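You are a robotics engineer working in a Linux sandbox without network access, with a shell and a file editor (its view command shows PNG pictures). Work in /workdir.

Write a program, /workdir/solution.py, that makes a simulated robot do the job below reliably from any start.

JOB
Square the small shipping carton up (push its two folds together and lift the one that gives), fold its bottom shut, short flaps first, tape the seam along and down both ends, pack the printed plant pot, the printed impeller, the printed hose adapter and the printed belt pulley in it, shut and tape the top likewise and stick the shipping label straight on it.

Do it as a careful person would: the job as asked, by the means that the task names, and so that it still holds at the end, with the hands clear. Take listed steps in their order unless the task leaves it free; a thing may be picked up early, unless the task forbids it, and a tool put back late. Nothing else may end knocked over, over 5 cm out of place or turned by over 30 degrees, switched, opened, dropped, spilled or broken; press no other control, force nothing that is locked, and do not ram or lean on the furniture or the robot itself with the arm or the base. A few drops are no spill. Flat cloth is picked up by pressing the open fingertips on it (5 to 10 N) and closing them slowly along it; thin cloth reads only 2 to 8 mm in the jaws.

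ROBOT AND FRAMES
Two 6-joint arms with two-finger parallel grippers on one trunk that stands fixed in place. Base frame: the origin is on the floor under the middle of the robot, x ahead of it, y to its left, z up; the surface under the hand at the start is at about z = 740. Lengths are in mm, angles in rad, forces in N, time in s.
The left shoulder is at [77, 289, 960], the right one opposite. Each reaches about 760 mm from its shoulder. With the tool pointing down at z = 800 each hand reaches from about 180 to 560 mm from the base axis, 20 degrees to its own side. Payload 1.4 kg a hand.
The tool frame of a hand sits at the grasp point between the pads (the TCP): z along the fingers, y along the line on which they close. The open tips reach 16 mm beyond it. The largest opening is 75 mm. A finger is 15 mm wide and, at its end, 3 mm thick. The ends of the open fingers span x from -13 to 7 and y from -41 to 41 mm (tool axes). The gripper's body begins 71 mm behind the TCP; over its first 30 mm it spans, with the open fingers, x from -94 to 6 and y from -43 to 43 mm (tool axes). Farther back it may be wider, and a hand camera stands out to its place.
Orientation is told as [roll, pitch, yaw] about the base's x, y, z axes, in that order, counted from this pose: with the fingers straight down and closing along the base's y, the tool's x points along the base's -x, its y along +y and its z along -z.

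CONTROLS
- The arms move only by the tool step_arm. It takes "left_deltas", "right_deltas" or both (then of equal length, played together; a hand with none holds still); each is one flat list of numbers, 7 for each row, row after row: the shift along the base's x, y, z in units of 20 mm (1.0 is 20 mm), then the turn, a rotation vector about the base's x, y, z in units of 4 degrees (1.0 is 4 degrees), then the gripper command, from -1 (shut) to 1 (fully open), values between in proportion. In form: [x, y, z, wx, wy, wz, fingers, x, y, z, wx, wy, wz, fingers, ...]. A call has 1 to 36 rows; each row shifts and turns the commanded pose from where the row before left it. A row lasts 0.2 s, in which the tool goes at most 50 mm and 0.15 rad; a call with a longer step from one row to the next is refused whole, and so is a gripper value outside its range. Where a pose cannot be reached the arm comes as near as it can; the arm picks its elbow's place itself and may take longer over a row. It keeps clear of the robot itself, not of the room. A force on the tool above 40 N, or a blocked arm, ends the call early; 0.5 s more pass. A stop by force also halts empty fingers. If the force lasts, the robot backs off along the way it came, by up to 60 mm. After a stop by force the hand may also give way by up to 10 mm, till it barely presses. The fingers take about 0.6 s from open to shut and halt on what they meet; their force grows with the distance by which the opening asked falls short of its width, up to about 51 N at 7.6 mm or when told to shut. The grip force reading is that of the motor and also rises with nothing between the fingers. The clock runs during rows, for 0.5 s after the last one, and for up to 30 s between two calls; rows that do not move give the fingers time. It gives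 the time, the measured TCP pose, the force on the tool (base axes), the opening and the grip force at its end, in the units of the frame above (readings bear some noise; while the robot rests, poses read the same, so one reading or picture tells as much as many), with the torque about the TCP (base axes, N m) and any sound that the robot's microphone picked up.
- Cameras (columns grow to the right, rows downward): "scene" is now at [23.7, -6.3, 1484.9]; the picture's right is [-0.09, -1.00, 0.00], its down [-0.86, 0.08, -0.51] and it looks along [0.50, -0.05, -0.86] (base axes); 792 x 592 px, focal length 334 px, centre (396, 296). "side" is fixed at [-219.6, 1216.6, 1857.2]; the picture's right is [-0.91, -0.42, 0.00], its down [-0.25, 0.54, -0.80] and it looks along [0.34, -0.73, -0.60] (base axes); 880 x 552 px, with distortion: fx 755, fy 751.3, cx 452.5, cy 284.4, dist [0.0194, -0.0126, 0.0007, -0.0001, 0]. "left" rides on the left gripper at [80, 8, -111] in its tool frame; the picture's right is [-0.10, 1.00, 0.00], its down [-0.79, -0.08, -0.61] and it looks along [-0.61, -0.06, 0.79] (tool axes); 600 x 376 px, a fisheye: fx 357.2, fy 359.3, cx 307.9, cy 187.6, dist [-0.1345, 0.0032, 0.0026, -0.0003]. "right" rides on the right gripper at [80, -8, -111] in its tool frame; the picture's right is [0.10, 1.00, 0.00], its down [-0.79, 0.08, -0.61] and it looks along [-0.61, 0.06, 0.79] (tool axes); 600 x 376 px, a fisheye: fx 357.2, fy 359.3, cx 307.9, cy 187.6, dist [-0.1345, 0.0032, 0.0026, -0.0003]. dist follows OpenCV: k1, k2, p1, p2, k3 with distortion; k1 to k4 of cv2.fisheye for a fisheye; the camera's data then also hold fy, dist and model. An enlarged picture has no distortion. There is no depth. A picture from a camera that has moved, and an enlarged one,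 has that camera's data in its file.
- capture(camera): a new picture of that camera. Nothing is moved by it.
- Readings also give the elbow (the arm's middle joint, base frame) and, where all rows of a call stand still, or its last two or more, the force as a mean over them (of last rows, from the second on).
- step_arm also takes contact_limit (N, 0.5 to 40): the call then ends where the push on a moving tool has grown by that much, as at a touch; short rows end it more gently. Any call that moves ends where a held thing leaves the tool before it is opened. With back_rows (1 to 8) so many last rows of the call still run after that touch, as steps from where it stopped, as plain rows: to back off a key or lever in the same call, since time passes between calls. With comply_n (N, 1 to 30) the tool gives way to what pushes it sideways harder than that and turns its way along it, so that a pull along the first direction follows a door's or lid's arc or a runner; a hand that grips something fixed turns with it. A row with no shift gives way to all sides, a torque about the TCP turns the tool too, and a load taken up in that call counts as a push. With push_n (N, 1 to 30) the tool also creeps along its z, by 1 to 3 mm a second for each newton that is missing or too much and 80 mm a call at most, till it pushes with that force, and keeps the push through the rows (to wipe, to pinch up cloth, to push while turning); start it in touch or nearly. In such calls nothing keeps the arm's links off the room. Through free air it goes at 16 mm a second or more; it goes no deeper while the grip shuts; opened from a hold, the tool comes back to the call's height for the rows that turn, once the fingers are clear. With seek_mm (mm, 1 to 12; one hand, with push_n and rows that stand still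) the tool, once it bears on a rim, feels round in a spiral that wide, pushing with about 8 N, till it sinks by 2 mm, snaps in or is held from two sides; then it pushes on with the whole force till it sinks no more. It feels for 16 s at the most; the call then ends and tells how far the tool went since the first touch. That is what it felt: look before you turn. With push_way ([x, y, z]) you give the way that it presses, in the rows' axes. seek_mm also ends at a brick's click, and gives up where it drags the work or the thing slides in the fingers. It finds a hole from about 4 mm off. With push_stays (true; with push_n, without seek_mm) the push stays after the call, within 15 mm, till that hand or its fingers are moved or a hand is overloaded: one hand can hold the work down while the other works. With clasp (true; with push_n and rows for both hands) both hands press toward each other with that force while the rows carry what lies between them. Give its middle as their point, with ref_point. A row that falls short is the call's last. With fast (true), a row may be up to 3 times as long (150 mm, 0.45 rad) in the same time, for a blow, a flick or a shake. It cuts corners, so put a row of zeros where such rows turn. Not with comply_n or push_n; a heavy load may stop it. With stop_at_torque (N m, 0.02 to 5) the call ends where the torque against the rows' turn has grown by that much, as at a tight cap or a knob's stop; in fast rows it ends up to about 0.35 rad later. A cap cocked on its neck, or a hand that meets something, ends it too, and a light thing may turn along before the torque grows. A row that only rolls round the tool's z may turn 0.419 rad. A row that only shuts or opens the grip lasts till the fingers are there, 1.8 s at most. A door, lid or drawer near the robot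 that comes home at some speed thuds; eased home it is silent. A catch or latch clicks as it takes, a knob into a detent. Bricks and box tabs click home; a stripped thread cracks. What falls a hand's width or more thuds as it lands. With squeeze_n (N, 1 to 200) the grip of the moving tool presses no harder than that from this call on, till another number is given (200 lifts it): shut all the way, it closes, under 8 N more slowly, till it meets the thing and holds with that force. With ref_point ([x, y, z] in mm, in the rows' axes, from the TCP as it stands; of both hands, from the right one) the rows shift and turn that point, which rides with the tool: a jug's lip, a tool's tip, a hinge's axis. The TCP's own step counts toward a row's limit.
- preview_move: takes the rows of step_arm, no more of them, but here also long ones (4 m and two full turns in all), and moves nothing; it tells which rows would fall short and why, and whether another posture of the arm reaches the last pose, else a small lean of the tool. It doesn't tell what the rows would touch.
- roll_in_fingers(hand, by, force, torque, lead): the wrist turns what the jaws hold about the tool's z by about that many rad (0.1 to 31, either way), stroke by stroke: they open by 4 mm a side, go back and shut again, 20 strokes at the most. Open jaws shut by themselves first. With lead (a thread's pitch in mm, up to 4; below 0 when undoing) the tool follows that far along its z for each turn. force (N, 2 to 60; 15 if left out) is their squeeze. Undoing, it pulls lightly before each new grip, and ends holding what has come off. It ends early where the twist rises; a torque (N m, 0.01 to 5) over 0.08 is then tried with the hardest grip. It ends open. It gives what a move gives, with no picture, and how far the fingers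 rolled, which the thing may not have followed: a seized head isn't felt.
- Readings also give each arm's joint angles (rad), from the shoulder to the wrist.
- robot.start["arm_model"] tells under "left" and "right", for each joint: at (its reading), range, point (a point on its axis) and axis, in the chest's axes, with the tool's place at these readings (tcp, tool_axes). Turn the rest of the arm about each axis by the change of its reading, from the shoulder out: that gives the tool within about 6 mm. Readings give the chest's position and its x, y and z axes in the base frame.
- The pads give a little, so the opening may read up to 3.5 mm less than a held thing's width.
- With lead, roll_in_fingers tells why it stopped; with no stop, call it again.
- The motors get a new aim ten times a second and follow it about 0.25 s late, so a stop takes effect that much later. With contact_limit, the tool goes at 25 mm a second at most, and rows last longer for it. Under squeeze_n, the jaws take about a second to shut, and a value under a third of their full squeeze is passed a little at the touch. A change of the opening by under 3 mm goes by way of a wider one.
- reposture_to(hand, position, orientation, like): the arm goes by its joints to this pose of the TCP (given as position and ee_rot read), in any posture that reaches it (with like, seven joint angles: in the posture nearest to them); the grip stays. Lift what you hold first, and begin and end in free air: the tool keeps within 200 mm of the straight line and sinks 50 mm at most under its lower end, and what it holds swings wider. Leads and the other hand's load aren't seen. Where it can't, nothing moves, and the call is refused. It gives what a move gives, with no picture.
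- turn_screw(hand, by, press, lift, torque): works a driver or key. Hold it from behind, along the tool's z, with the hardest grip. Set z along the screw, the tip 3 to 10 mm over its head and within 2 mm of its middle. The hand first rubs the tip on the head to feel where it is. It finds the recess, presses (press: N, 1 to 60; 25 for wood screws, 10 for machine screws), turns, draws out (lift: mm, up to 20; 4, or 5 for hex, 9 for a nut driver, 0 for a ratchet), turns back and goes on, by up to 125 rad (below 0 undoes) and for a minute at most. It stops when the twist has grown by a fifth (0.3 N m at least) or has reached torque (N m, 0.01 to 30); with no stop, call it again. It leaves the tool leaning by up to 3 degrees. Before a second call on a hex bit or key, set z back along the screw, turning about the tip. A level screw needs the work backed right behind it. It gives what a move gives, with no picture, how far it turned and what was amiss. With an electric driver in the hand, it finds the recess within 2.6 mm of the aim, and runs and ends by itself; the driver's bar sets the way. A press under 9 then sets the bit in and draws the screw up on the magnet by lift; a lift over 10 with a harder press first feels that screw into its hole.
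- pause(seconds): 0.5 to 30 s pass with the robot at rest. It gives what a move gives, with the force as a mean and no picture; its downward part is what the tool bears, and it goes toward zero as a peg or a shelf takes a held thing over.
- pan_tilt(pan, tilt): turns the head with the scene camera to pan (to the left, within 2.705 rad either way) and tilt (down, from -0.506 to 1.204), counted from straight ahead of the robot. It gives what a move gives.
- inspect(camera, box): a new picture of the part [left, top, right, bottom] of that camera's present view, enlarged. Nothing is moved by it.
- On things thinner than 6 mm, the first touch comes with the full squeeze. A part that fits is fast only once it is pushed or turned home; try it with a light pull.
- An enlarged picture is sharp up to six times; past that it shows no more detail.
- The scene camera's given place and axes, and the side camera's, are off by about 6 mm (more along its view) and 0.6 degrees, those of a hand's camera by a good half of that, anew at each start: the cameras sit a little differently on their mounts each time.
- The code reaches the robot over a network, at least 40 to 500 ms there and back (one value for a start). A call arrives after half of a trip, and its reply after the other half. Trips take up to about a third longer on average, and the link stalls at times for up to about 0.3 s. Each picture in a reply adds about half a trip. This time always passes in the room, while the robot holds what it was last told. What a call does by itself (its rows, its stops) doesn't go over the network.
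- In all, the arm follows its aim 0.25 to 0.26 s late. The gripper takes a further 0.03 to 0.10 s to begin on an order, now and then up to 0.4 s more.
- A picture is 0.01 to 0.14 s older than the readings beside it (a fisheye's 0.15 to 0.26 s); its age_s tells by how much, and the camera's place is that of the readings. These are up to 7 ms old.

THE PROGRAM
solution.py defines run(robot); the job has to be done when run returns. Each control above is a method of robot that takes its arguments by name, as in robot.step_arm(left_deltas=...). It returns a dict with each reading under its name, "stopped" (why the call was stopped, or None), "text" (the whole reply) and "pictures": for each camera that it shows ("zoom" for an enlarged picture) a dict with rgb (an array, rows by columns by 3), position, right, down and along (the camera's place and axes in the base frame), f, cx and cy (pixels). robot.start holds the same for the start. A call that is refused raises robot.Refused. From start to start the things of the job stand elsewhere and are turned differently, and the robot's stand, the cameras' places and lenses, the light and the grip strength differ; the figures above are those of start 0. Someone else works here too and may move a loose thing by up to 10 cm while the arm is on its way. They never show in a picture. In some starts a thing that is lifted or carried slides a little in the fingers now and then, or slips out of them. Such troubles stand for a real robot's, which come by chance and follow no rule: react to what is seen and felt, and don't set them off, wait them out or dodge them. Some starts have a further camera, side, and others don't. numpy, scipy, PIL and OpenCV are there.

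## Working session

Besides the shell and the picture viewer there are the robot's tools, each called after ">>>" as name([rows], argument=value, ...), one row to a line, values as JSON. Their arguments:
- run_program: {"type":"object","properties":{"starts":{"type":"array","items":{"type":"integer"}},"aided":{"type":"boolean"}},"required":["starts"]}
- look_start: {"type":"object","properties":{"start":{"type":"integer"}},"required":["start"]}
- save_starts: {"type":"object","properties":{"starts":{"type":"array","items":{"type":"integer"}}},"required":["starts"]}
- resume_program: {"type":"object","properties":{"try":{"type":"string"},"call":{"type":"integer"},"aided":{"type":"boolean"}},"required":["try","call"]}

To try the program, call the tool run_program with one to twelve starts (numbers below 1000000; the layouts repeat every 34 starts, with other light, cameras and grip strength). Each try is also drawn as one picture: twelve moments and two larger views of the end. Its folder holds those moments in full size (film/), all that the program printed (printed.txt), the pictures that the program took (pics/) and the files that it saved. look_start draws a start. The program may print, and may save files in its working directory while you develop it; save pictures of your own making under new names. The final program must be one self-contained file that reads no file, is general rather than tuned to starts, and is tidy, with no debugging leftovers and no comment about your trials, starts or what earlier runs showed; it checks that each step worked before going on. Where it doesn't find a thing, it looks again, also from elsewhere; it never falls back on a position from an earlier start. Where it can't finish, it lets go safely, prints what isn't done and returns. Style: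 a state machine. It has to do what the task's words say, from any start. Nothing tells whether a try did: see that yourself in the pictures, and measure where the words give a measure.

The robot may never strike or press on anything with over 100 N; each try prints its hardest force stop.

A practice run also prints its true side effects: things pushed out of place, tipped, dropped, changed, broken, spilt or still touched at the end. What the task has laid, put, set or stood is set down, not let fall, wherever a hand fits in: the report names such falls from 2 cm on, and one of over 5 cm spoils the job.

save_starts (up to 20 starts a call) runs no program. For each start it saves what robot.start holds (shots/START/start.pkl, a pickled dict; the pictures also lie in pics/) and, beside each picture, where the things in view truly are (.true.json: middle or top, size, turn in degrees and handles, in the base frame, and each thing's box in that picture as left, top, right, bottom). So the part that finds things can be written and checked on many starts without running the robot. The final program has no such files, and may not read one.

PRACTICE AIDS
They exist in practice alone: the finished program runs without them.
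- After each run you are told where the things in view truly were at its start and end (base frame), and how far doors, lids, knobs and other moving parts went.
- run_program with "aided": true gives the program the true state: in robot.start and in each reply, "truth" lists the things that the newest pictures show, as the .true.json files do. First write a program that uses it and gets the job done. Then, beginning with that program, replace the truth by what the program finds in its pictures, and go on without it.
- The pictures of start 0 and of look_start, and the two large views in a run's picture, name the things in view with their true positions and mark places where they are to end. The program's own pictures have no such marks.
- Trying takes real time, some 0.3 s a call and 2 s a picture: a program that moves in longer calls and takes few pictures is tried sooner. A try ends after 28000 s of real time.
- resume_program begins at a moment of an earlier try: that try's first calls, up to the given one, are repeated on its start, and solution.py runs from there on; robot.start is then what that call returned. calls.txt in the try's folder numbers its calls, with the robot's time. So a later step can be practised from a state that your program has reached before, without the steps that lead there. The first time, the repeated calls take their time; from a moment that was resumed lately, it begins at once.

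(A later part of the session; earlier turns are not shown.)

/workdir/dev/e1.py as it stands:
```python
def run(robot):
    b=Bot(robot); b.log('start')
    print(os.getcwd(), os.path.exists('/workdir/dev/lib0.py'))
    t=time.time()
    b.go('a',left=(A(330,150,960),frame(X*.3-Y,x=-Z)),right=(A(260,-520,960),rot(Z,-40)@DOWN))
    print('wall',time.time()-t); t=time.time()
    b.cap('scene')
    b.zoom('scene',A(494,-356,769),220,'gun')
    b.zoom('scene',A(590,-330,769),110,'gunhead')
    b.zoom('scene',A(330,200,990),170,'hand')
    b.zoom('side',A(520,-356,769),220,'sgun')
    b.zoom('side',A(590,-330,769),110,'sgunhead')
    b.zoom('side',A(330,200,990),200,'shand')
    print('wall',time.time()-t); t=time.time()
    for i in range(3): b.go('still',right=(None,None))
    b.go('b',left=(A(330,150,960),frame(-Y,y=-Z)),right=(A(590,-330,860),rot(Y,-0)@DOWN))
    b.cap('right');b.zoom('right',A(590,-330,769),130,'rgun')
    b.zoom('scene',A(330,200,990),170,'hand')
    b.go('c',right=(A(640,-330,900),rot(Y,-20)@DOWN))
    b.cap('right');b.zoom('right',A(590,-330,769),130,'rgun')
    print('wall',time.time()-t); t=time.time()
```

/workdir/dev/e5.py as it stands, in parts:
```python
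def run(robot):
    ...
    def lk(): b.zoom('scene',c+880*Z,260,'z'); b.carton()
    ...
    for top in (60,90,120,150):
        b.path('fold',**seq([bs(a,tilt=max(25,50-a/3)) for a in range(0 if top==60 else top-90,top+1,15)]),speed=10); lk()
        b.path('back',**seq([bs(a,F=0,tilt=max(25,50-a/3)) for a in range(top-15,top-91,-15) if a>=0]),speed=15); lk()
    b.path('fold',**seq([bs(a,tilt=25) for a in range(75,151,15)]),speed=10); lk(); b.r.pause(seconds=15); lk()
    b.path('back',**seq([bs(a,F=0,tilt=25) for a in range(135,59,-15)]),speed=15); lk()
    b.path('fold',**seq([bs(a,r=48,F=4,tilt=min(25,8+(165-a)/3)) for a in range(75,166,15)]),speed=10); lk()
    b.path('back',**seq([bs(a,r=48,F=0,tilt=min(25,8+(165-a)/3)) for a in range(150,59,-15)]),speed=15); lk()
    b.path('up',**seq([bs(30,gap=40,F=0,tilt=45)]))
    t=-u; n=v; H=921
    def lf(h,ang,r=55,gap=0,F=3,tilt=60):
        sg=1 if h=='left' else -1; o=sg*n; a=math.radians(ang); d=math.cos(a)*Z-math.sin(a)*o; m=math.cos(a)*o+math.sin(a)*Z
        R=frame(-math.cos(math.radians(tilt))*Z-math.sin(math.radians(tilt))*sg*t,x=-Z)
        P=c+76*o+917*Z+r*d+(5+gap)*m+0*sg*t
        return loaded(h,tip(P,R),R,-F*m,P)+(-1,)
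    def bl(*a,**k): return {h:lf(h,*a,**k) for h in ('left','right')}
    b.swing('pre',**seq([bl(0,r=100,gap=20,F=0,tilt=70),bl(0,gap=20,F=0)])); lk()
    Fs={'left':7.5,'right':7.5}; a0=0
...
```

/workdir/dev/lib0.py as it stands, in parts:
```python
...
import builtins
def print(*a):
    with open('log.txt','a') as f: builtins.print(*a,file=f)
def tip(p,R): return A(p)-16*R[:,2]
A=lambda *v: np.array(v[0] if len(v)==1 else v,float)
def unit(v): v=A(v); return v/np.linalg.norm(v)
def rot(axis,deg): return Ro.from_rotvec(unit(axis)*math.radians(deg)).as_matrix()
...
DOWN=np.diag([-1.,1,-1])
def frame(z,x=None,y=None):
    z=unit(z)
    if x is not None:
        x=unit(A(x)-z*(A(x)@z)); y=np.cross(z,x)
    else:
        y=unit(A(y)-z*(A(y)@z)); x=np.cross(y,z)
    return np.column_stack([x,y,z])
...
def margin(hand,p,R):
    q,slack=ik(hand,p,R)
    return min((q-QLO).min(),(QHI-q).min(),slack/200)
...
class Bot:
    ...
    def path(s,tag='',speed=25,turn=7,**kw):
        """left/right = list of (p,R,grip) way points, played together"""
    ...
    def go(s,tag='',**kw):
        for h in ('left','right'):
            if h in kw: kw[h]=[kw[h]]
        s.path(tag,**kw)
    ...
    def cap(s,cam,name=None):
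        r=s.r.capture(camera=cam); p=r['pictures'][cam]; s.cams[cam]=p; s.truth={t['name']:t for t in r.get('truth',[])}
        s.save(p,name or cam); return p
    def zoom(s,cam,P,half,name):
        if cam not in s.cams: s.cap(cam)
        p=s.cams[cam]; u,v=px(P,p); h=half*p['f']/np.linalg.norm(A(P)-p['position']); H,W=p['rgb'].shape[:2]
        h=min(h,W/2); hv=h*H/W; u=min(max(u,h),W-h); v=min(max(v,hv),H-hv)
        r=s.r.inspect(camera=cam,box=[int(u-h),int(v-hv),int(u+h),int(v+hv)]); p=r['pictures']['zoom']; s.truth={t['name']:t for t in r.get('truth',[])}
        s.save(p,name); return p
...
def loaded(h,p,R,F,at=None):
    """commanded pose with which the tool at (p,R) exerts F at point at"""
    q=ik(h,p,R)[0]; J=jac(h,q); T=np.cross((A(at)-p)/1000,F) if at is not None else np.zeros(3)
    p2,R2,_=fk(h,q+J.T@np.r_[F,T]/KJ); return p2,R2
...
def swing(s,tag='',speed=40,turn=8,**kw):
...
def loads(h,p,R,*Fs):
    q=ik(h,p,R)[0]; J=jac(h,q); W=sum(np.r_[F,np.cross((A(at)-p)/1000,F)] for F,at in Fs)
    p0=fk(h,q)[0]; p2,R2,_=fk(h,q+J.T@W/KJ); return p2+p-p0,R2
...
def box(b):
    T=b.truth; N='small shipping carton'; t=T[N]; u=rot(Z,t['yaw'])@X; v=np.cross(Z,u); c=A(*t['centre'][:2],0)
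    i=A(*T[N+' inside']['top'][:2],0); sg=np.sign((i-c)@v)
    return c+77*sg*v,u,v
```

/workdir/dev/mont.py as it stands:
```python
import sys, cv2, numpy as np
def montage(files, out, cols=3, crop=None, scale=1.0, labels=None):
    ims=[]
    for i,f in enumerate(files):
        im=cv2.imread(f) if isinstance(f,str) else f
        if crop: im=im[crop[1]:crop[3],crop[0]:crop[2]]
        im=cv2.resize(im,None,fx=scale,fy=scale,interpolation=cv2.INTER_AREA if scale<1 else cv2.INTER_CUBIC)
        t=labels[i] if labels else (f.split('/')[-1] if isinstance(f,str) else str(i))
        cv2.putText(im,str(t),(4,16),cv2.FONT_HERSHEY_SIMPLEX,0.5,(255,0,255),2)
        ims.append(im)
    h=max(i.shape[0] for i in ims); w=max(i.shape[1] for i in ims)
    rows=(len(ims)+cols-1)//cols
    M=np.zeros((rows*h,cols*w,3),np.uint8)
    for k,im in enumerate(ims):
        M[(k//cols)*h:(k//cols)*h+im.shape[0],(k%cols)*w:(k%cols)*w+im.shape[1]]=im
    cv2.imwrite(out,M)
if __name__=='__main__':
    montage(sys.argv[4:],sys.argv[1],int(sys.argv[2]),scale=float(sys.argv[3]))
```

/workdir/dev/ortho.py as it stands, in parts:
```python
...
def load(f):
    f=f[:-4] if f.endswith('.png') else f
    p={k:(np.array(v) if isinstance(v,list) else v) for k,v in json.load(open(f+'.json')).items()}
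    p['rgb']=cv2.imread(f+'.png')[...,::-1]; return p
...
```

View /workdir/view/a.png

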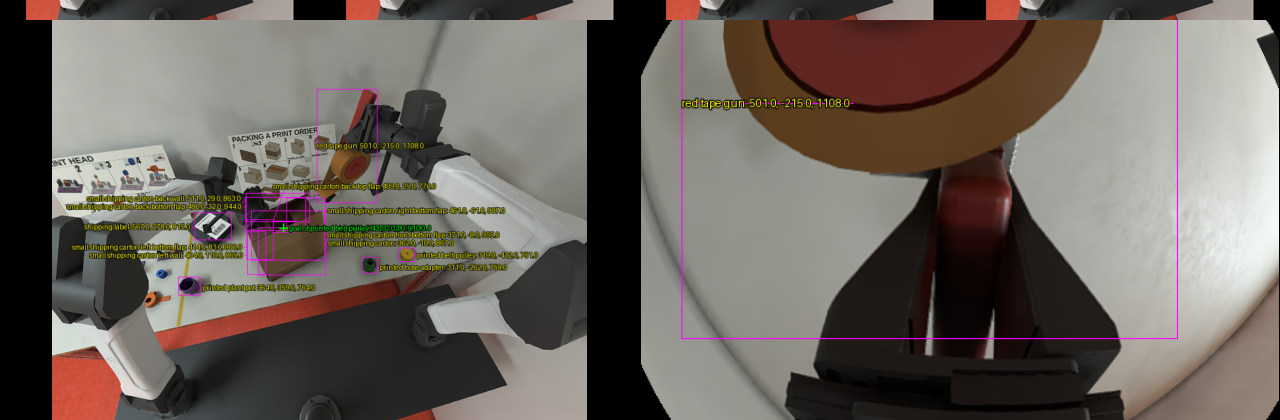

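```bash
cd /workdir; python3 - <<'E'
import json,pickle
d=json.load(open('shots/8/pics/000_scene.true.json')); print(type(d), list(d)[:5])
f=open('runs/022_start8/rec.pkl','rb'); seen={}
while True:
    try: n,k,r=pickle.load(f)
    except EOFError: break
    if isinstance(r,dict):
        for t in r.get('truth',[]): seen[t['name']]=t
for k in seen:
    if 'gun' in k or 'label' in k or 'inside' in k or 'pulley' in k or 'back bottom' in k: print(seen[k])
print(list(seen)); print(r['text'][:1500])
E
cat runs/022_start8/printed.txt | head
```

```text
<class 'dict'> ['time_s', 'things']
{'name': 'small shipping carton inside', 'top': [437.0, 13.0, 910.0], 'size': [208.0, 138.0], 'yaw': -73.0}
{'name': 'printed belt pulley', 'centre': [319.0, -412.0, 751.0], 'size': [46.0, 46.0, 22.0], 'yaw': -21.0, 'tilt': 0, 'foot_top_z': [740.0, 762.0]}
{'name': 'shipping label', 'centre': [567.0, 278.0, 815.0], 'size': [76.0, 114.0, 0.0], 'yaw': -43.0, 'tilt': 0, 'foot_top_z': [814.0, 816.0]}
{'name': 'small shipping carton back bottom flap', 'centre': [490.0, 22.0, 944.0], 'handles': [[484.0, -17.0, 968.0]], 'moves': 'turns', 'axis': [0.29, -0.96, 0.0], 'pivot': [512.0, 29.0, 914.0], 'now': 38.4, 'shut_open': [90.0, 0.0]}
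{'name': 'label feeder', 'centre': [585.0, 297.0, 777.0], 'size': [120.0, 118.0, 75.0], 'yaw': -43.0, 'tilt': 0, 'foot_top_z': [740.0, 815.0]}
{'name': 'red tape gun', 'centre': [501.0, -215.0, 1108.0], 'size': [307.0, 125.0, 58.0], 'yaw': 106.0, 'tilt': 91, 'foot_top_z': [943.0, 1274.0], 'handles': [[503.0, -225.0, 1203.0]]}
['small shipping carton', 'printed plant pot', 'small shipping carton inside', 'printed impeller', 'printed hose adapter', 'printed belt pulley', 'shipping label', 'small shipping carton back bottom flap', 'cooling duct', 'steel thumb nut', 'small shipping carton back wall', 'silicone heater cover', 'small shipping carton front bottom flap', 'small shipping carton left bottom flap', 'clogged nozzle', 'small shipping carton back top flap', 'new nozzle', 'label feeder', 'red tape gun', 'small shipping carton left wall', 'small shipping carton left top flap', 'small shipping carton front top flap', 'small shipping carton right wall', 'small shipping carton right bottom flap', 'small shipping carton right top flap']
taken
```

```bash
cd /workdir; tail -3 runs/022_start8/calls.txt | cut -c1-100; cat >> dev/e6.py <<'E'
    b.swing('look',right=(A(500,-280,980),DOWN)); b.cap('right'); b.zoom('right',A(470,-92,870),100,'z')
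E
./mk e6 022 143
```

```text
141 304.2 s step_arm
142 304.4 s inspect
143 304.9 s capture
('022_start8',143)
21:21:27
==== live from call 143
['small shipping carton', 'printed plant pot', 'small shipping carton inside', 'printed impeller', 'printed hose adapter', 'printed belt pulley', 'shipping label', 'small shipping carton left bottom f
   LOW MARGIN right [ 500. -280.  980.] -0.305 [  2.4  60.7  13.8 105.5  90.    2.4]
   DRY margin right -0.31
#145 [314] look 

last: #145 [314] look | r 504,-281,932 e 4,-1,
```

>>> resume_program(try="022_start8", call=143, aided=true)

```text
start 8: the program ran to its end; ended at 317 s after 2 calls; force stops 0; side effects: order box back is still touched; order box left bottom is still touched; order gun is still touched; order box back bottom is still touched; picture: runs/023_start8/film.png
truly, at the start (base frame, mm): small shipping carton middle [424.0, -26.0, 742.0], turned -79.0 degrees; printed plant pot middle [364.0, 359.0, 764.0], turned -7.0 degrees; small shipping carton inside top [380.0, -34.0, 818.0], turned -79.0 degrees; printed impeller middle [611.0, 130.0, 753.0], turned 91.0 degrees; printed hose adapter middle [311.0, -262.0, 759.0], turned 70.0 degrees; printed belt pulley middle [319.0, -412.0, 751.0], turned -21.0 degrees; shipping label middle [567.0, 278.0, 815.0], turned -43.0 degrees; small shipping carton back bottom flap middle [365.0, -190.0, 751.0], turned to 0.0 degrees (shut 90.0, open 0.0); cooling duct middle [355.0, 482.0, 750.0], turned -90.0 degrees; steel thumb nut middle [350.0, 600.0, 749.0], turned -90.0 degrees; small shipping carton back wall middle [452.0, -173.0, 751.0], turned to 178.0 degrees (shut 90.0, open 0.0); silicone heater cover middle [440.0, 470.0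, 751.0], turned -90.0 degrees; small shipping carton front bottom flap middle [337.0, -43.0, 742.0], turned to 0.0 degrees (shut 90.0, open 0.0); small shipping carton left bottom flap middle [334.0, -7.0, 748.0], turned to 0.0 degrees (shut 90.0, open 0.0); clogged nozzle middle [520.0, 484.0, 764.0], turned -90.0 degrees; small shipping carton back top flap middle [539.0, -157.0, 751.0], turned to 0.0 degrees (shut 90.0, open 0.0)
truly, at the end (base frame, mm): small shipping carton middle [362.0, -10.0, 867.0], turned -73.0 degrees; printed plant pot middle [364.0, 359.0, 764.0], turned -7.0 degrees; small shipping carton inside top [437.0, 13.0, 910.0], turned -73.0 degrees; printed impeller middle [611.0, 130.0, 753.0], turned 91.0 degrees; printed hose adapter middle [311.0, -262.0, 759.0], turned 70.0 degrees; printed belt pulley middle [319.0, -412.0, 751.0], turned -21.0 degrees; shipping label middle [567.0, 278.0, 815.0], turned -43.0 degrees; small shipping carton left bottom flap middle [414.0, 81.0, 901.0], turned to 107.0 degrees (shut 90.0, open 0.0); red tape gun middle [472.0, -294.0, 960.0], turned 179.0 degrees; small shipping carton back bottom flap middle [490.0, 22.0, 944.0], turned to 38.3 degrees (shut 90.0, open 0.0); small shipping carton back wall middle [511.0, 29.0, 863.0], turned to 92.6 degrees (shut 90.0, open 0.0); small shipping carton left wall middle [404.0, 116.0, 865.0], turned to 87.4 degrees (shut 90.0, open 0.0); small shipping carton front bottom flap middle [371.0, -8.0, 955.0], turned to 10.0 degrees (shut 90.0, open 0.0); small shipping carton right bottom flap middle [461.0, -61.0, 907.0], turned to 96.9 degrees (shut 90.0, open 0.0); small shipping carton left top flap middle [402.0, 115.0, 780.0], turned to -0.0 degrees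 (shut 90.0, open 0.0); small shipping carton back top flap middle [499.0, 25.0, 776.0], turned to 16.4 degrees (shut 90.0, open 0.0)
truly, parts that move: small shipping carton back bottom flap turns from 90 (shut) to 0 (open) degrees: 0 at the start, 0 to 38.9 on the way, 38.3 at the end; small shipping carton back wall turns from 90 (shut) to 0 (open) degrees: 178 at the start, 87.4 to 178 on the way, 92.6 at the end; small shipping carton front bottom flap turns from 90 (shut) to 0 (open) degrees: 0 at the start, 0 to 13.9 on the way, 10 at the end; small shipping carton left bottom flap turns from 90 (shut) to 0 (open) degrees: 0 at the start, 0 to 108.9 on the way, 107 at the end; small shipping carton back top flap turns from 90 (shut) to 0 (open) degrees: 0 at the start, 0 to 17.9 on the way, 16.4 at the end; small shipping carton left wall turns from 90 (shut) to 0 (open) degrees: 87.4 at the start, 87.4 to 92.6 on the way, 87.4 at the end; small shipping carton right bottom flap turns from 90 (shut) to 0 (open) degrees: 96.6 at the start, 96.6 to 147.5 on the way, 96.9 at the end; small shipping carton left top flap turns from 90 (shut) to 0 (open) degrees: -0 at the start, -0 to -0 on the way, -0 at the end
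```

```bash
cd /workdir; ./lg 60 | grep -v carton:; cd runs/023_start8; python3 ../../dev/mont.py ../../view/a.png 2 1 $(ls [0-9]*.png | tail -2)
```

```text
runs/023_start8 21:24:16
==== live from call 143
['small shipping carton', 'printed plant pot', 'small shipping carton inside', 'printed impeller', 'printed hose adapter', 'printed belt pulley', 'shipping label', 'small shipping carton left bottom flap', 'red tape gun', 'small shipping carton back bottom fla
   LOW MARGIN right [ 500. -280.  980.] -0.305 [  2.4  60.7  13.8 105.5  90.    2.4]
#145 [317] look | r 512,-278,972 e 12,2,-8 r 1,-9,0 F 12,1,1 w21.9 
     ! right hand out of reach, approached as far as the arm can: row 4 (row 4: joint 4 at its end (1 is at the shoulder); short by 2.0 mm and 0.105 rad)
ABORTED
```

View /workdir/view/a.png

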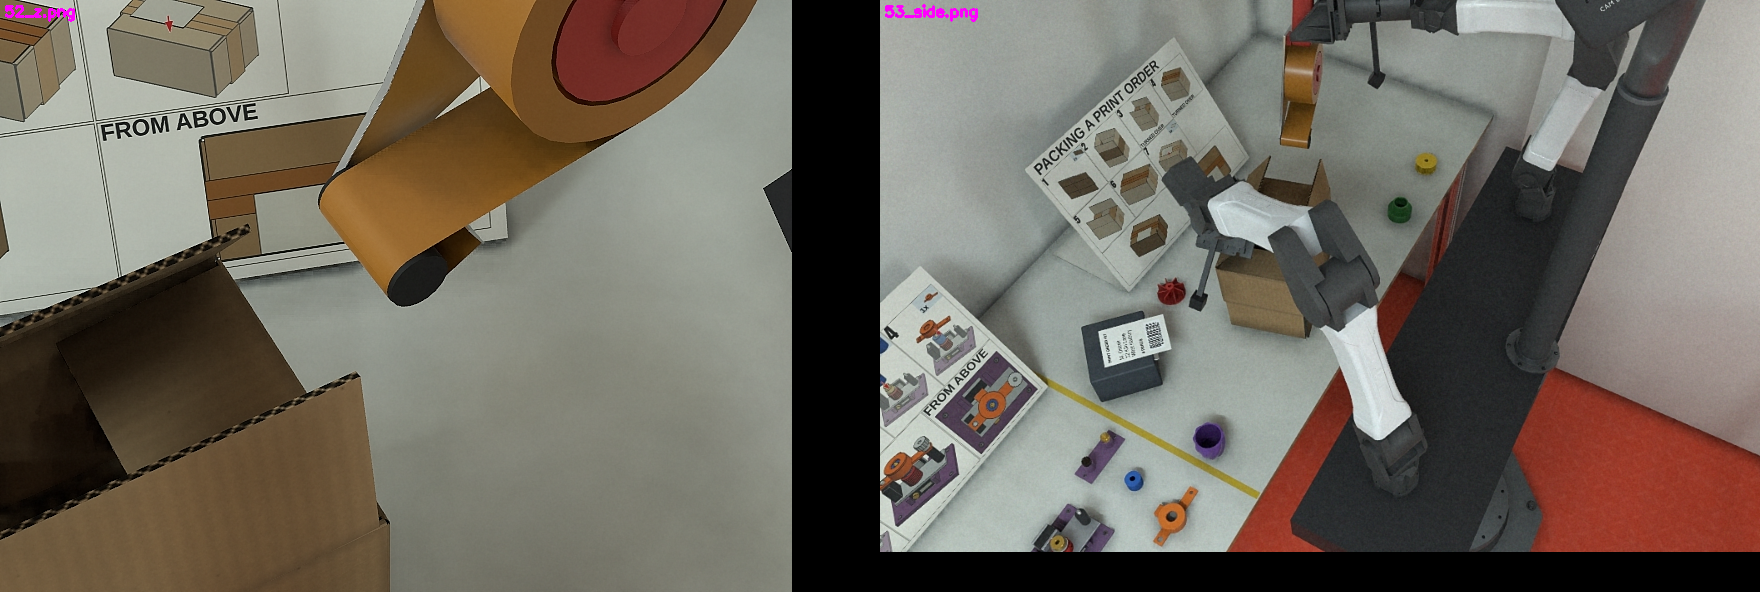

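```bash
cd /workdir; python3 -c "
import cv2; a=cv2.imread('runs/023_start8/film.png'); h=a.shape[0]; cv2.imwrite('view/a.png',cv2.resize(a[600:,640:],None,fx=1.5,fy=1.5))"
```

```text
(no output)
```

View /workdir/view/a.png

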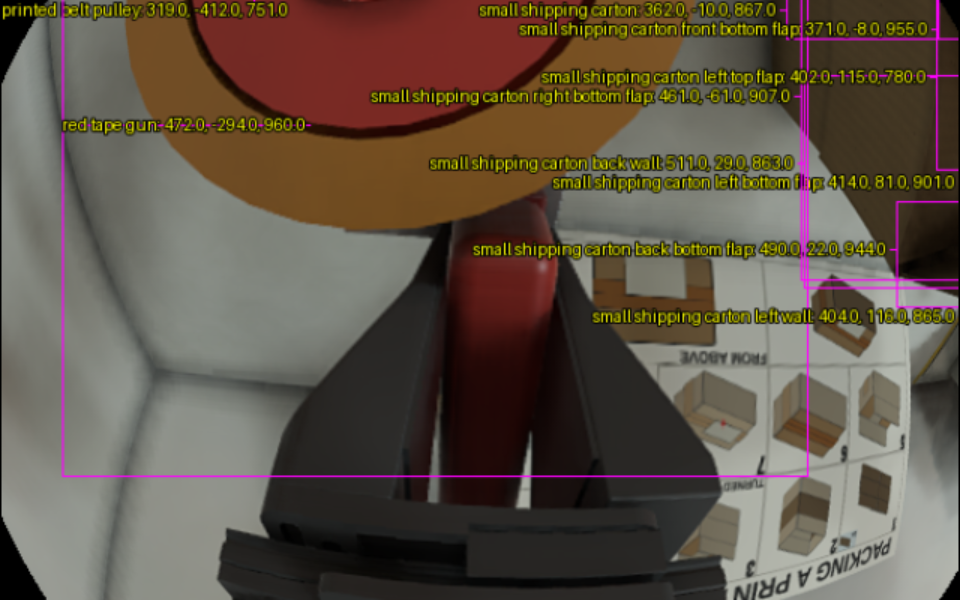

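```bash
cd /workdir; sed -i '$d' dev/e6.py; cat >> dev/e6.py <<'E'
    b.swing('look',right=(A(430,-235,950),frame(A(.15,.5,-.85),x=-X))); b.cap('right'); b.zoom('right',A(480,-88,870),100,'z')
E
./mk e6 022 143 | cut -c1-100
```

```text
('022_start8',143)
21:24:42
==== live from call 143
['small shipping carton', 'printed plant pot', 'small shipping carton inside', 'printed impeller', '
#144 [307] look 

last: #144 [307] look | r 434,-236,902 e 4,-1,
```

>>> resume_program(try="022_start8", call=143, aided=true)

```text
start 8: the program ran to its end; ended at 311 s after 3 calls; force stops 0; side effects: order box back is still touched; order box left bottom is still touched; order gun is still touched; order box back bottom is still touched; picture: runs/024_start8/film.png
truly, at the start (base frame, mm): small shipping carton middle [424.0, -26.0, 742.0], turned -79.0 degrees; printed plant pot middle [364.0, 359.0, 764.0], turned -7.0 degrees; small shipping carton inside top [380.0, -34.0, 818.0], turned -79.0 degrees; printed impeller middle [611.0, 130.0, 753.0], turned 91.0 degrees; printed hose adapter middle [311.0, -262.0, 759.0], turned 70.0 degrees; printed belt pulley middle [319.0, -412.0, 751.0], turned -21.0 degrees; shipping label middle [567.0, 278.0, 815.0], turned -43.0 degrees; small shipping carton back bottom flap middle [365.0, -190.0, 751.0], turned to 0.0 degrees (shut 90.0, open 0.0); cooling duct middle [355.0, 482.0, 750.0], turned -90.0 degrees; steel thumb nut middle [350.0, 600.0, 749.0], turned -90.0 degrees; small shipping carton back wall middle [452.0, -173.0, 751.0], turned to 178.0 degrees (shut 90.0, open 0.0); silicone heater cover middle [440.0, 470.0, 751.0], turned -90.0 degrees; small shipping carton front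 bottom flap middle [337.0, -43.0, 742.0], turned to 0.0 degrees (shut 90.0, open 0.0); small shipping carton left bottom flap middle [334.0, -7.0, 748.0], turned to 0.0 degrees (shut 90.0, open 0.0); clogged nozzle middle [520.0, 484.0, 764.0], turned -90.0 degrees; small shipping carton back top flap middle [539.0, -157.0, 751.0], turned to 0.0 degrees (shut 90.0, open 0.0)
truly, at the end (base frame, mm): small shipping carton middle [362.0, -10.0, 867.0], turned -73.0 degrees; printed plant pot middle [364.0, 359.0, 764.0], turned -7.0 degrees; small shipping carton inside top [437.0, 13.0, 910.0], turned -73.0 degrees; printed impeller middle [611.0, 130.0, 753.0], turned 91.0 degrees; printed hose adapter middle [311.0, -262.0, 759.0], turned 70.0 degrees; printed belt pulley middle [319.0, -412.0, 751.0], turned -21.0 degrees; shipping label middle [567.0, 278.0, 815.0], turned -43.0 degrees; small shipping carton left bottom flap middle [414.0, 81.0, 901.0], turned to 107.0 degrees (shut 90.0, open 0.0); red tape gun middle [398.0, -251.0, 921.0], turned 171.0 degrees; small shipping carton back bottom flap middle [490.0, 22.0, 944.0], turned to 38.3 degrees (shut 90.0, open 0.0); small shipping carton back wall middle [511.0, 29.0, 863.0], turned to 92.6 degrees (shut 90.0, open 0.0); small shipping carton left wall middle [404.0, 116.0, 865.0], turned to 87.4 degrees (shut 90.0, open 0.0); small shipping carton front bottom flap middle [371.0, -8.0, 955.0], turned to 10.0 degrees (shut 90.0, open 0.0); small shipping carton right bottom flap middle [461.0, -61.0, 907.0], turned to 96.9 degrees (shut 90.0, open 0.0); small shipping carton left top flap middle [402.0, 116.0, 780.0], turned to -0.0 degrees (shut 90.0, open 0.0); small shipping carton back top flap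 middle [499.0, 25.0, 776.0], turned to 16.5 degrees (shut 90.0, open 0.0)
truly, parts that move: small shipping carton back bottom flap turns from 90 (shut) to 0 (open) degrees: 0 at the start, 0 to 38.4 on the way, 38.3 at the end; small shipping carton back wall turns from 90 (shut) to 0 (open) degrees: 178 at the start, 92.6 to 178 on the way, 92.6 at the end; small shipping carton front bottom flap turns from 90 (shut) to 0 (open) degrees: 0 at the start, 0 to 10 on the way, 10 at the end; small shipping carton left bottom flap turns from 90 (shut) to 0 (open) degrees: 0 at the start, 0 to 107 on the way, 107 at the end; small shipping carton back top flap turns from 90 (shut) to 0 (open) degrees: 0 at the start, 0 to 16.6 on the way, 16.5 at the end; small shipping carton left wall turns from 90 (shut) to 0 (open) degrees: 87.4 at the start, 87.4 to 87.4 on the way, 87.4 at the end; small shipping carton right bottom flap turns from 90 (shut) to 0 (open) degrees: 96.9 at the start, 96.9 to 96.9 on the way, 96.9 at the end; small shipping carton left top flap turns from 90 (shut) to 0 (open) degrees: -0 at the start, -0 to -0 on the way, -0 at the end
```

```bash
cd /workdir; ./lg 3 | grep -v carton; cd runs/024_start8; python3 ../../dev/mont.py ../../view/a.png 2 1 $(ls [0-9]*.png | tail -2)
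```

```text
runs/024_start8 21:25:52
==== live from call 143
#144 [310] look | r 436,-240,938 e 6,-5,-12 r -2,-1,0 F -6,1,-5 w21.9 
```

View /workdir/view/a.png

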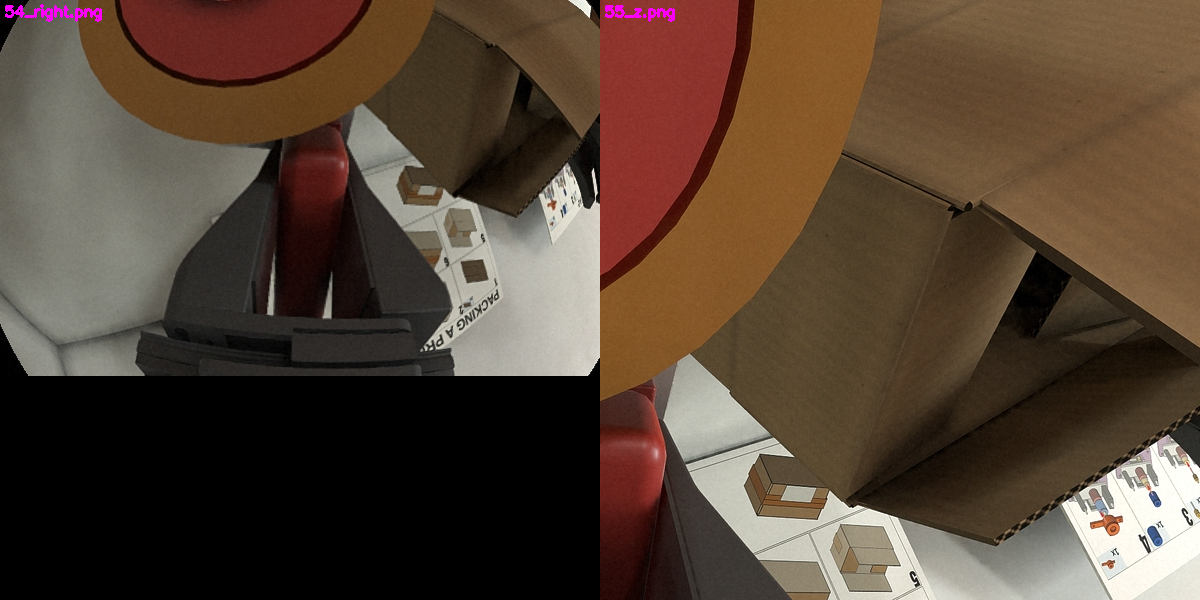

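```bash
cd /workdir; cat > dev/s_pinch.py <<'E'
exec(open('/workdir/dev/lib0.py').read().replace("def print(","def _p("))
def pinch(c,gam,H,sg,a,psi,r=48,s=80,end=1,xs=1):
    t=rot(Z,gam)@X; n=np.cross(t,Z); o=sg*n; a=math.radians(a); d=math.cos(a)*Z-math.sin(a)*o; ps=math.radians(psi)
    R=frame(-math.sin(ps)*end*t-math.cos(ps)*d,x=xs*(-math.sin(ps)*d+math.cos(ps)*end*t))
    return A(*c,H)+74.5*o+r*d+end*s*t,R
if __name__=='__main__':
  for H in (917,845):
    print('H',H)
    for gam in (90,100,110,120,130,140):
        out=[]
        for c in ((400,0),(400,-60),(440,0),(440,-60),(480,0),(480,-60),(440,-120)):
            o=[]
            for sg in (1,-1):
                best=max((min(margin('left',*pinch(c,gam,H,sg,a,psi)) for a in (0,25,50,75)),psi) for psi in range(50,96,5))
                o.append('%5.2f/%d'%best)
            out.append(' '.join(o))
        print(gam,' | '.join(out))
E
python3 dev/s_pinch.py; grep -h -A3 "fold" runs/019_start8/log.txt | grep -E "^(left|right) " | head -20
```

```text
H 917
90  0.29/50  0.12/90 |  0.31/50  0.19/85 |  0.33/70  0.10/90 |  0.33/70  0.25/90 |  0.22/75  0.09/90 |  0.27/80  0.22/90 |  0.36/75  0.35/90
100  0.24/50  0.21/85 |  0.32/50  0.31/80 |  0.31/50  0.21/85 |  0.34/50  0.31/85 |  0.33/60  0.25/90 |  0.35/65  0.34/85 |  0.38/60  0.42/80
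110  0.24/50  0.28/75 |  0.34/50  0.36/70 |  0.29/50  0.31/80 |  0.38/50  0.41/75 |  0.36/50  0.32/80 |  0.39/55  0.40/80 |  0.43/50  0.46/70
120  0.29/50  0.33/70 |  0.41/50  0.44/65 |  0.32/50  0.38/70 |  0.43/50  0.46/65 |  0.37/50  0.38/75 |  0.47/50  0.51/70 |  0.55/50  0.54/65
130  0.39/50  0.44/60 |  0.54/50  0.53/55 |  0.40/50  0.44/60 |  0.53/50  0.51/55 |  0.43/50  0.49/65 |  0.55/50  0.56/60 |  0.65/50  0.63/55
140  0.47/50  0.48/50 |  0.48/55  0.49/50 |  0.55/50  0.50/50 |  0.57/55  0.58/50 |  0.55/50  0.55/55 |  0.58/50  0.61/50 |  0.60/60  0.60/50
H 845
90 -0.09/80  0.04/85 |  0.00/50  0.16/85 |  0.06/80  0.03/85 |  0.12/50  0.16/85 |  0.19/75  0.09/90 |  0.20/65  0.15/90 |  0.20/55  0.29/85
100 -0.19/50  0.15/80 | -0.03/50  0.23/75 | -0.05/50  0.13/80 |  0.07/50  0.26/80 |  0.08/50  0.20/85 |  0.17/50  0.25/80 |  0.21/50  0.33/75
110 -0.20/50  0.20/70 | -0.01/50  0.28/65 | -0.08/50  0.25/75 |  0.08/50  0.33/70 |  0.04/50  0.24/75 |  0.17/50  0.34/75 |  0.23/50  0.38/65
120 -0.13/50  0.26/60 |  0.08/50  0.34/55 | -0.04/50  0.30/65 |  0.14/50  0.38/60 |  0.06/50  0.31/70 |  0.21/50  0.42/65 |  0.31/50  0.46/60
130  0.02/50  0.32/50 |  0.24/50  0.40/50 |  0.07/50  0.36/55 |  0.26/50  0.43/50 |  0.14/50  0.40/60 |  0.30/50  0.47/55 |  0.45/50  0.53/50
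140  0.26/50  0.18/50 |  0.40/50  0.18/50 |  0.25/50  0.33/50 |  0.46/50  0.31/50 |  0.27/50  0.47/50 |  0.47/50  0.44/50 |  0.51/55  0.36/50
left [0.7 3.6 2.2] [-6.6 -2.  -3.3] 7.6
right [ 8.  -5.7 -1.9] [ 6.   1.7 -1.5] 6.6
left [7.4 3.3 5.8] [-6.9 -1.9 -5.5] 8.4
right [ 0.1 -4.9  1.5] [ 6.5  3.2 -4.8] 6.7
left [-5.1  0.9 -4.8] [-5.5 -0.5 -5.5] 7.8
right [-0.5 -2.4  3.5] [ 5.7  2.3 -5.9] 7.1
left [-27.3   4.2 -22.1] [-1.1 -0.7 -3.6] 5.1
right [18.5 -5.7 -5. ] [ 1.2 -0.  -3.5] 5.0
left [-14.9   4.1 -13.8] [ 0.1 -1.  -2.9] 3.6
right [15.8 -4.2  4.2] [ 0.1  1.2 -3.7] 4.7
left [-4.6  3.1 -5.1] [ 0.1 -1.1 -3. ] 3.1
right [14.5 -1.6 14.4] [ 0.3  2.7 -5.7] 6.1
left [3.6 4.1 3.6] [ 0.6 -2.4 -4. ] 3.5
right [16.8  0.7 24.4] [ 0.   4.  -9.7] 8.7
```

```bash
cd /workdir; python3 - <<'E'
s=open('dev/e5.py').read()
i=s.index("    t=-u; n=v; H=921")
s=s[:i]+'''    H=921; AWAY=(A(230,-430,1000),DOWN,1)
    def pinch(c,t,sg,a,back=0,F=0,g=None,psi=62,r=50,s=80,dz=0):
        o=sg*np.cross(t,Z); a=math.radians(a); d=math.cos(a)*Z-math.sin(a)*o; ps=math.radians(psi)
        R=frame(-math.sin(ps)*t-math.cos(ps)*d,x=-math.sin(ps)*d+math.cos(ps)*t)
        return loads('left',c+(917+dz)*Z+74.5*o+r*d+s*t-back*R[:,2],R,(-F*Z,c+30*t))+(g,)
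    c,u,v=box(b); t=-u
    b.swing('pre',left=pinch(c,t,1,0,90,g=.3),right=AWAY); lk()
    b.go('in',left=pinch(c,t,1,0),speed=15); b.cap('left')
    b.go('grip',left=(None,None,-1)); lk()
    c1=A(450,-70,0); t1=rot(Z,120)@X
    b.path('turn',left=[pinch(c+(c1-c)*k,unit(t+(t1-t)*k),1,0,F=-1 if k<1 else 0,dz=4 if k<1 else 0) for k in (0,.3,.6,.99,1)],speed=10,turn=3); c=c1; t=t1; lk()
    for sg in (1,-1):
        if sg<0:
            c,u,v=box(b); t=-u; print(c,t)
            b.swing('pre',left=pinch(c,t,sg,0,90,g=0)); b.cap('left')
            b.go('in',left=pinch(c,t,sg,0),speed=15)
            b.go('grip',left=(None,None,-1)); lk()
        b.path('roll',left=[pinch(c,t,sg,a,F=6) for a in (0,12,25,40)],speed=8,turn=4); lk()
        b.path('roll',left=[pinch(c,t,sg,a,F=6) for a in (52,65,78)],speed=8,turn=4); lk(); b.r.pause(seconds=4)
        b.path('back',left=[pinch(c,t,sg,60,F=3),pinch(c,t,sg,45)],speed=8,turn=4)
        b.go('open',left=(None,None,-.4))
        b.go('out',left=pinch(c,t,sg,45,90),speed=15); lk()
    c,u,v=box(b); t=-u; n=v
    RH=frame(-math.cos(math.radians(45))*Z-math.sin(math.radians(45))*t,x=-Z)
    def hold(z,F,g,s=30): P=c+s*t+z*Z; return loaded('left',tip(P,RH),RH,-F*Z,P)+(g,)
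    b.swing('hold',left=hold(1020,0,1,100))
    b.path('hold',left=[hold(1000,0,1),hold(965,0,1)]); lk(); b.cap('left')
    b.path('hold',left=[hold(955,8,.9),hold(945,12,.7),hold(935,14,.4),hold(H+2,18,.1)],speed=6); lk()
'''
open('dev/e7.py','w').write(s)
E
./mk e7 017 74 | cut -c1-150
```

```text
('017_start8',74)
21:30:10
==== live from call 74
[421.    6.3   0. ] [-0.  1. -0.]
#92 [190] pre 
   LOW MARGIN left [380.5  96.3 921.4] -0.062 [ 11.8  48.9  69.9  91.5  25.  -65.3]
   LOW MARGIN left [386.8  93.7 912.5] -0.392 [ 11.2  62.9  54.8 110.5  21.9 -72.6]
   LOW MARGIN left [391.   90.1 903.3] -0.755 [ 10.9  77.6  39.2 131.3  18.8 -81.2]
   DRY margin left -0.74
#99 [200] roll 
   LOW MARGIN left [386.5  90.2 928.9] -0.284 [ 11.4  56.6  60.3 104.3  20.7 -69.8]
   DRY margin left -0.63
#102 [202] back 
   LOW MARGIN left [408.9 165.6 982.2] -0.517 [  0.9  51.7  53.  117.6  26.7 -87. ]
   DRY margin left -0.5
#104 [205] out 
   DRY margin left -0.34
#107 [217] hold 

last: #111 [224] hold | l 383,91,864 e 2,-1,-1
```

>>> resume_program(try="017_start8", call=74, aided=true)

```text
start 8: the program ran to its end; ended at 237 s after 37 calls; force stops 0; side effects: order box back is still touched; order box back bottom is still touched; picture: runs/025_start8/film.png
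truly, at the start (base frame, mm): small shipping carton middle [424.0, -26.0, 742.0], turned -79.0 degrees; printed plant pot middle [364.0, 359.0, 764.0], turned -7.0 degrees; small shipping carton inside top [380.0, -34.0, 818.0], turned -79.0 degrees; printed impeller middle [611.0, 130.0, 753.0], turned 91.0 degrees; printed hose adapter middle [311.0, -262.0, 759.0], turned 70.0 degrees; printed belt pulley middle [319.0, -412.0, 751.0], turned -21.0 degrees; shipping label middle [567.0, 278.0, 815.0], turned -43.0 degrees; small shipping carton back bottom flap middle [365.0, -190.0, 751.0], turned to 0.0 degrees (shut 90.0, open 0.0); cooling duct middle [355.0, 482.0, 750.0], turned -90.0 degrees; steel thumb nut middle [350.0, 600.0, 749.0], turned -90.0 degrees; small shipping carton back wall middle [452.0, -173.0, 751.0], turned to 178.0 degrees (shut 90.0, open 0.0); silicone heater cover middle [440.0, 470.0, 751.0], turned -90.0 degrees; small shipping carton front bottom flap middle [337.0, -43.0, 742.0], turned to 0.0 degrees (shut 90.0, open 0.0); small shipping carton left bottom flap middle [334.0, -7.0, 748.0], turned to 0.0 degrees (shut 90.0, open 0.0); clogged nozzle middle [520.0, 484.0, 764.0], turned -90.0 degrees; small shipping carton back top flap middle [539.0, -157.0, 751.0], turned to 0.0 degrees (shut 90.0, open 0.0)
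truly, at the end (base frame, mm): small shipping carton middle [395.0, -165.0, 866.0], turned -46.0 degrees; printed plant pot middle [364.0, 359.0, 764.0], turned -7.0 degrees; small shipping carton inside top [451.0, -112.0, 911.0], turned -46.0 degrees; printed impeller middle [611.0, 130.0, 753.0], turned 91.0 degrees; printed hose adapter middle [311.0, -262.0, 759.0], turned 70.0 degrees; printed belt pulley middle [319.0, -412.0, 751.0], turned -21.0 degrees; shipping label middle [567.0, 278.0, 815.0], turned -43.0 degrees; small shipping carton left bottom flap middle [401.0, -62.0, 908.0], turned to 97.0 degrees (shut 90.0, open 0.0); small shipping carton back bottom flap middle [495.0, -79.0, 948.0], turned to 35.9 degrees (shut 90.0, open 0.0); small shipping carton back wall middle [511.0, -64.0, 866.0], turned to 92.6 degrees (shut 90.0, open 0.0); small shipping carton left wall middle [376.0, -33.0, 866.0], turned to 87.4 degrees (shut 90.0, open 0.0); small shipping carton right bottom flap middle [505.0, -167.0, 909.0], turned to 96.4 degrees (shut 90.0, open 0.0); small shipping carton front bottom flap middle [389.0, -170.0, 954.0], turned to -12.3 degrees (shut 90.0, open 0.0); small shipping carton left top flap middle [376.0, -33.0, 781.0], turned to -0.0 degrees (shut 90.0, open 0.0); small shipping carton back top flap middle [513.0, -61.0, 777.0], turned to -5.5 degrees (shut 90.0, open 0.0); small shipping carton right wall middle [530.0, -195.0, 866.0], turned to 87.4 degrees (shut 90.0, open 0.0)
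truly, parts that move: small shipping carton back bottom flap turns from 90 (shut) to 0 (open) degrees: 0 at the start, -1.9 to 66.8 on the way, 35.9 at the end; small shipping carton back wall turns from 90 (shut) to 0 (open) degrees: 178 at the start, 90.2 to 178 on the way, 92.6 at the end; small shipping carton front bottom flap turns from 90 (shut) to 0 (open) degrees: 0 at the start, -28.9 to 0 on the way, -12.3 at the end; small shipping carton left bottom flap turns from 90 (shut) to 0 (open) degrees: 0 at the start, 0 to 172 on the way, 97 at the end; small shipping carton back top flap turns from 90 (shut) to 0 (open) degrees: 0 at the start, -5.5 to 1.3 on the way, -5.5 at the end; small shipping carton right bottom flap turns from 90 (shut) to 0 (open) degrees: 75.5 at the start, 75.5 to 171.6 on the way, 96.4 at the end; small shipping carton right wall turns from 90 (shut) to 0 (open) degrees: 87.4 at the start, 87.4 to 89.4 on the way, 87.4 at the end; small shipping carton left wall turns from 90 (shut) to 0 (open) degrees: 87.4 at the start, 87.4 to 89.8 on the way, 87.4 at the end
```

```bash
cd /workdir; ./lg 60 | sed -E 's/ (l|r|b|f)(w|t)=[-0-9.]+//g' | cut -c1-170; cd runs/025_start8; python3 ../../dev/mont.py ../../view/a.png 4 0.5 $(ls [0-9]*_z.png | tail -12)
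```

```text
runs/025_start8 21:32:47
==== live from call 74
#74 [164] up | l 419,134,994 e 2,-1,-1 r 0,0,0 F 3,-1,1 w0.0 | r 426,-128,992 e 3,3,-3 r 0,0,0 F -4,1,-3 w0.0 
#75 [169] pre | l 493,167,1010 e 0,0,1 r 0,0,0 F -5,-2,-2 w48.4 | r 234,-427,1000 e 4,3,0 r 0,0,1 F 4,-1,3 w74.4 
   carton: =([344, 5, 866], -89, 90) bb=0.1 fb=0 lb=97.4 rb=97
#77 [172] in | l 496,89,965 e 2,1,-2 r 0,0,0 F 9,0,0 w48.4 
#79 [173] grip | l 497,90,965 e 3,3,-2 r 0,0,0 F -5,-1,0 w2.5 
   carton: =([342, 5, 867], -88, 90) bb=-1.9 fb=0 lb=97.3 rb=96.9
#81 [177] turn | l 478,36,970 e 3,0,3 r -1,-1,0 F -4,2,0 w2.5 
   carton: =([383, -108, 867], -60, 90) bb=-1.1 fb=0 lb=97.3 rb=96.9
#83 [182] roll | l 449,21,959 e 26,-21,62 r -9,-10,0 F 1,-1,7 w2.7 
   carton: =([383, -107, 866], -60, 90) bb=39.4 fb=0 lb=97.3 rb=96.9
#85 [186] roll | l 433,5,953 e 14,-20,84 r -16,-9,-1 F -6,4,21 w3.4 
   carton: =([387, -112, 869], -62, 82) bb=66.6 fb=-28.4 lb=97.3 rb=96.8
#88 [194] back | l 447,19,958 e 3,0,6 r -1,-1,0 F 4,-6,-3 w2.5 
#89 [195] open | l 447,19,956 e 3,0,4 r -1,-1,0 F 0,0,0 w22.6 
#90 [197] out | l 382,73,985 e 4,0,2 r 0,0,0 F 3,-2,0 w22.6 
   carton: =([385, -111, 866], -57, 90) bb=37.7 fb=-12.2 lb=97.2 rb=96.7
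[449.6 -69.1   0. ] [-0.5  0.8 -0. ]
#92 [200] pre | l 303,26,1007 e 3,2,-2 r 0,0,0 F 0,1,-3 w37.6 
#94 [202] in | l 345,-40,968 e 1,3,1 r 0,0,0 F 0,-1,-1 w37.6 
#95 [204] grip | l 344,-41,968 e 1,2,1 r 0,0,0 F -1,2,0 w0.0 
   carton: =([408, -138, 866], -52, 90) bb=37.6 fb=-12.3 lb=97.1 rb=96.6
#97 [209] roll | l 352,-8,912 e 1,2,0 r 0,0,0 F -3,1,1 w0.0 
   carton: =([408, -138, 866], -52, 90) bb=37.6 fb=-12.3 lb=97.1 rb=96.6
#99 [212] roll | l 378,-12,900 e 2,-1,4 r 0,0,0 F -1,0,2 w0.0 
   carton: =([415, -144, 866], -52, 90) bb=37.5 fb=-12.3 lb=97 rb=96.5
#102 [221] back | l 376,-22,951 e 3,1,-1 r 0,0,0 F 1,-1,-1 w0.0 
#103 [222] open | l 376,-22,951 e 3,1,-1 r 0,0,0 F 2,0,-2 w22.1 
#104 [224] out | l 359,59,982 e 4,0,0 r 0,0,0 F 6,-4,-1 w22.1 
   carton: =([415, -144, 866], -52, 90) bb=37.5 fb=-12.3 lb=97 rb=96.5
#106 [226] hold | l 410,-8,1033 e 3,1,2 r 0,0,0 F -6,7,-5 w75.0 
#107 [228] hold | l 457,-64,985 e 7,0,9 r -1,-1,0 F 7,-6,4 w75.0 
   carton: =([415, -144, 866], -52, 90) bb=38.9 fb=-12.3 lb=97 rb=96.5
#110 [236] hold | l 447,-40,931 e 67,-43,104 r -13,-19,0 F -4,4,20 w41.4 
   carton: =([395, -165, 866], -46, 90) bb=35.9 fb=-12.3 lb=97 rb=96.5
```

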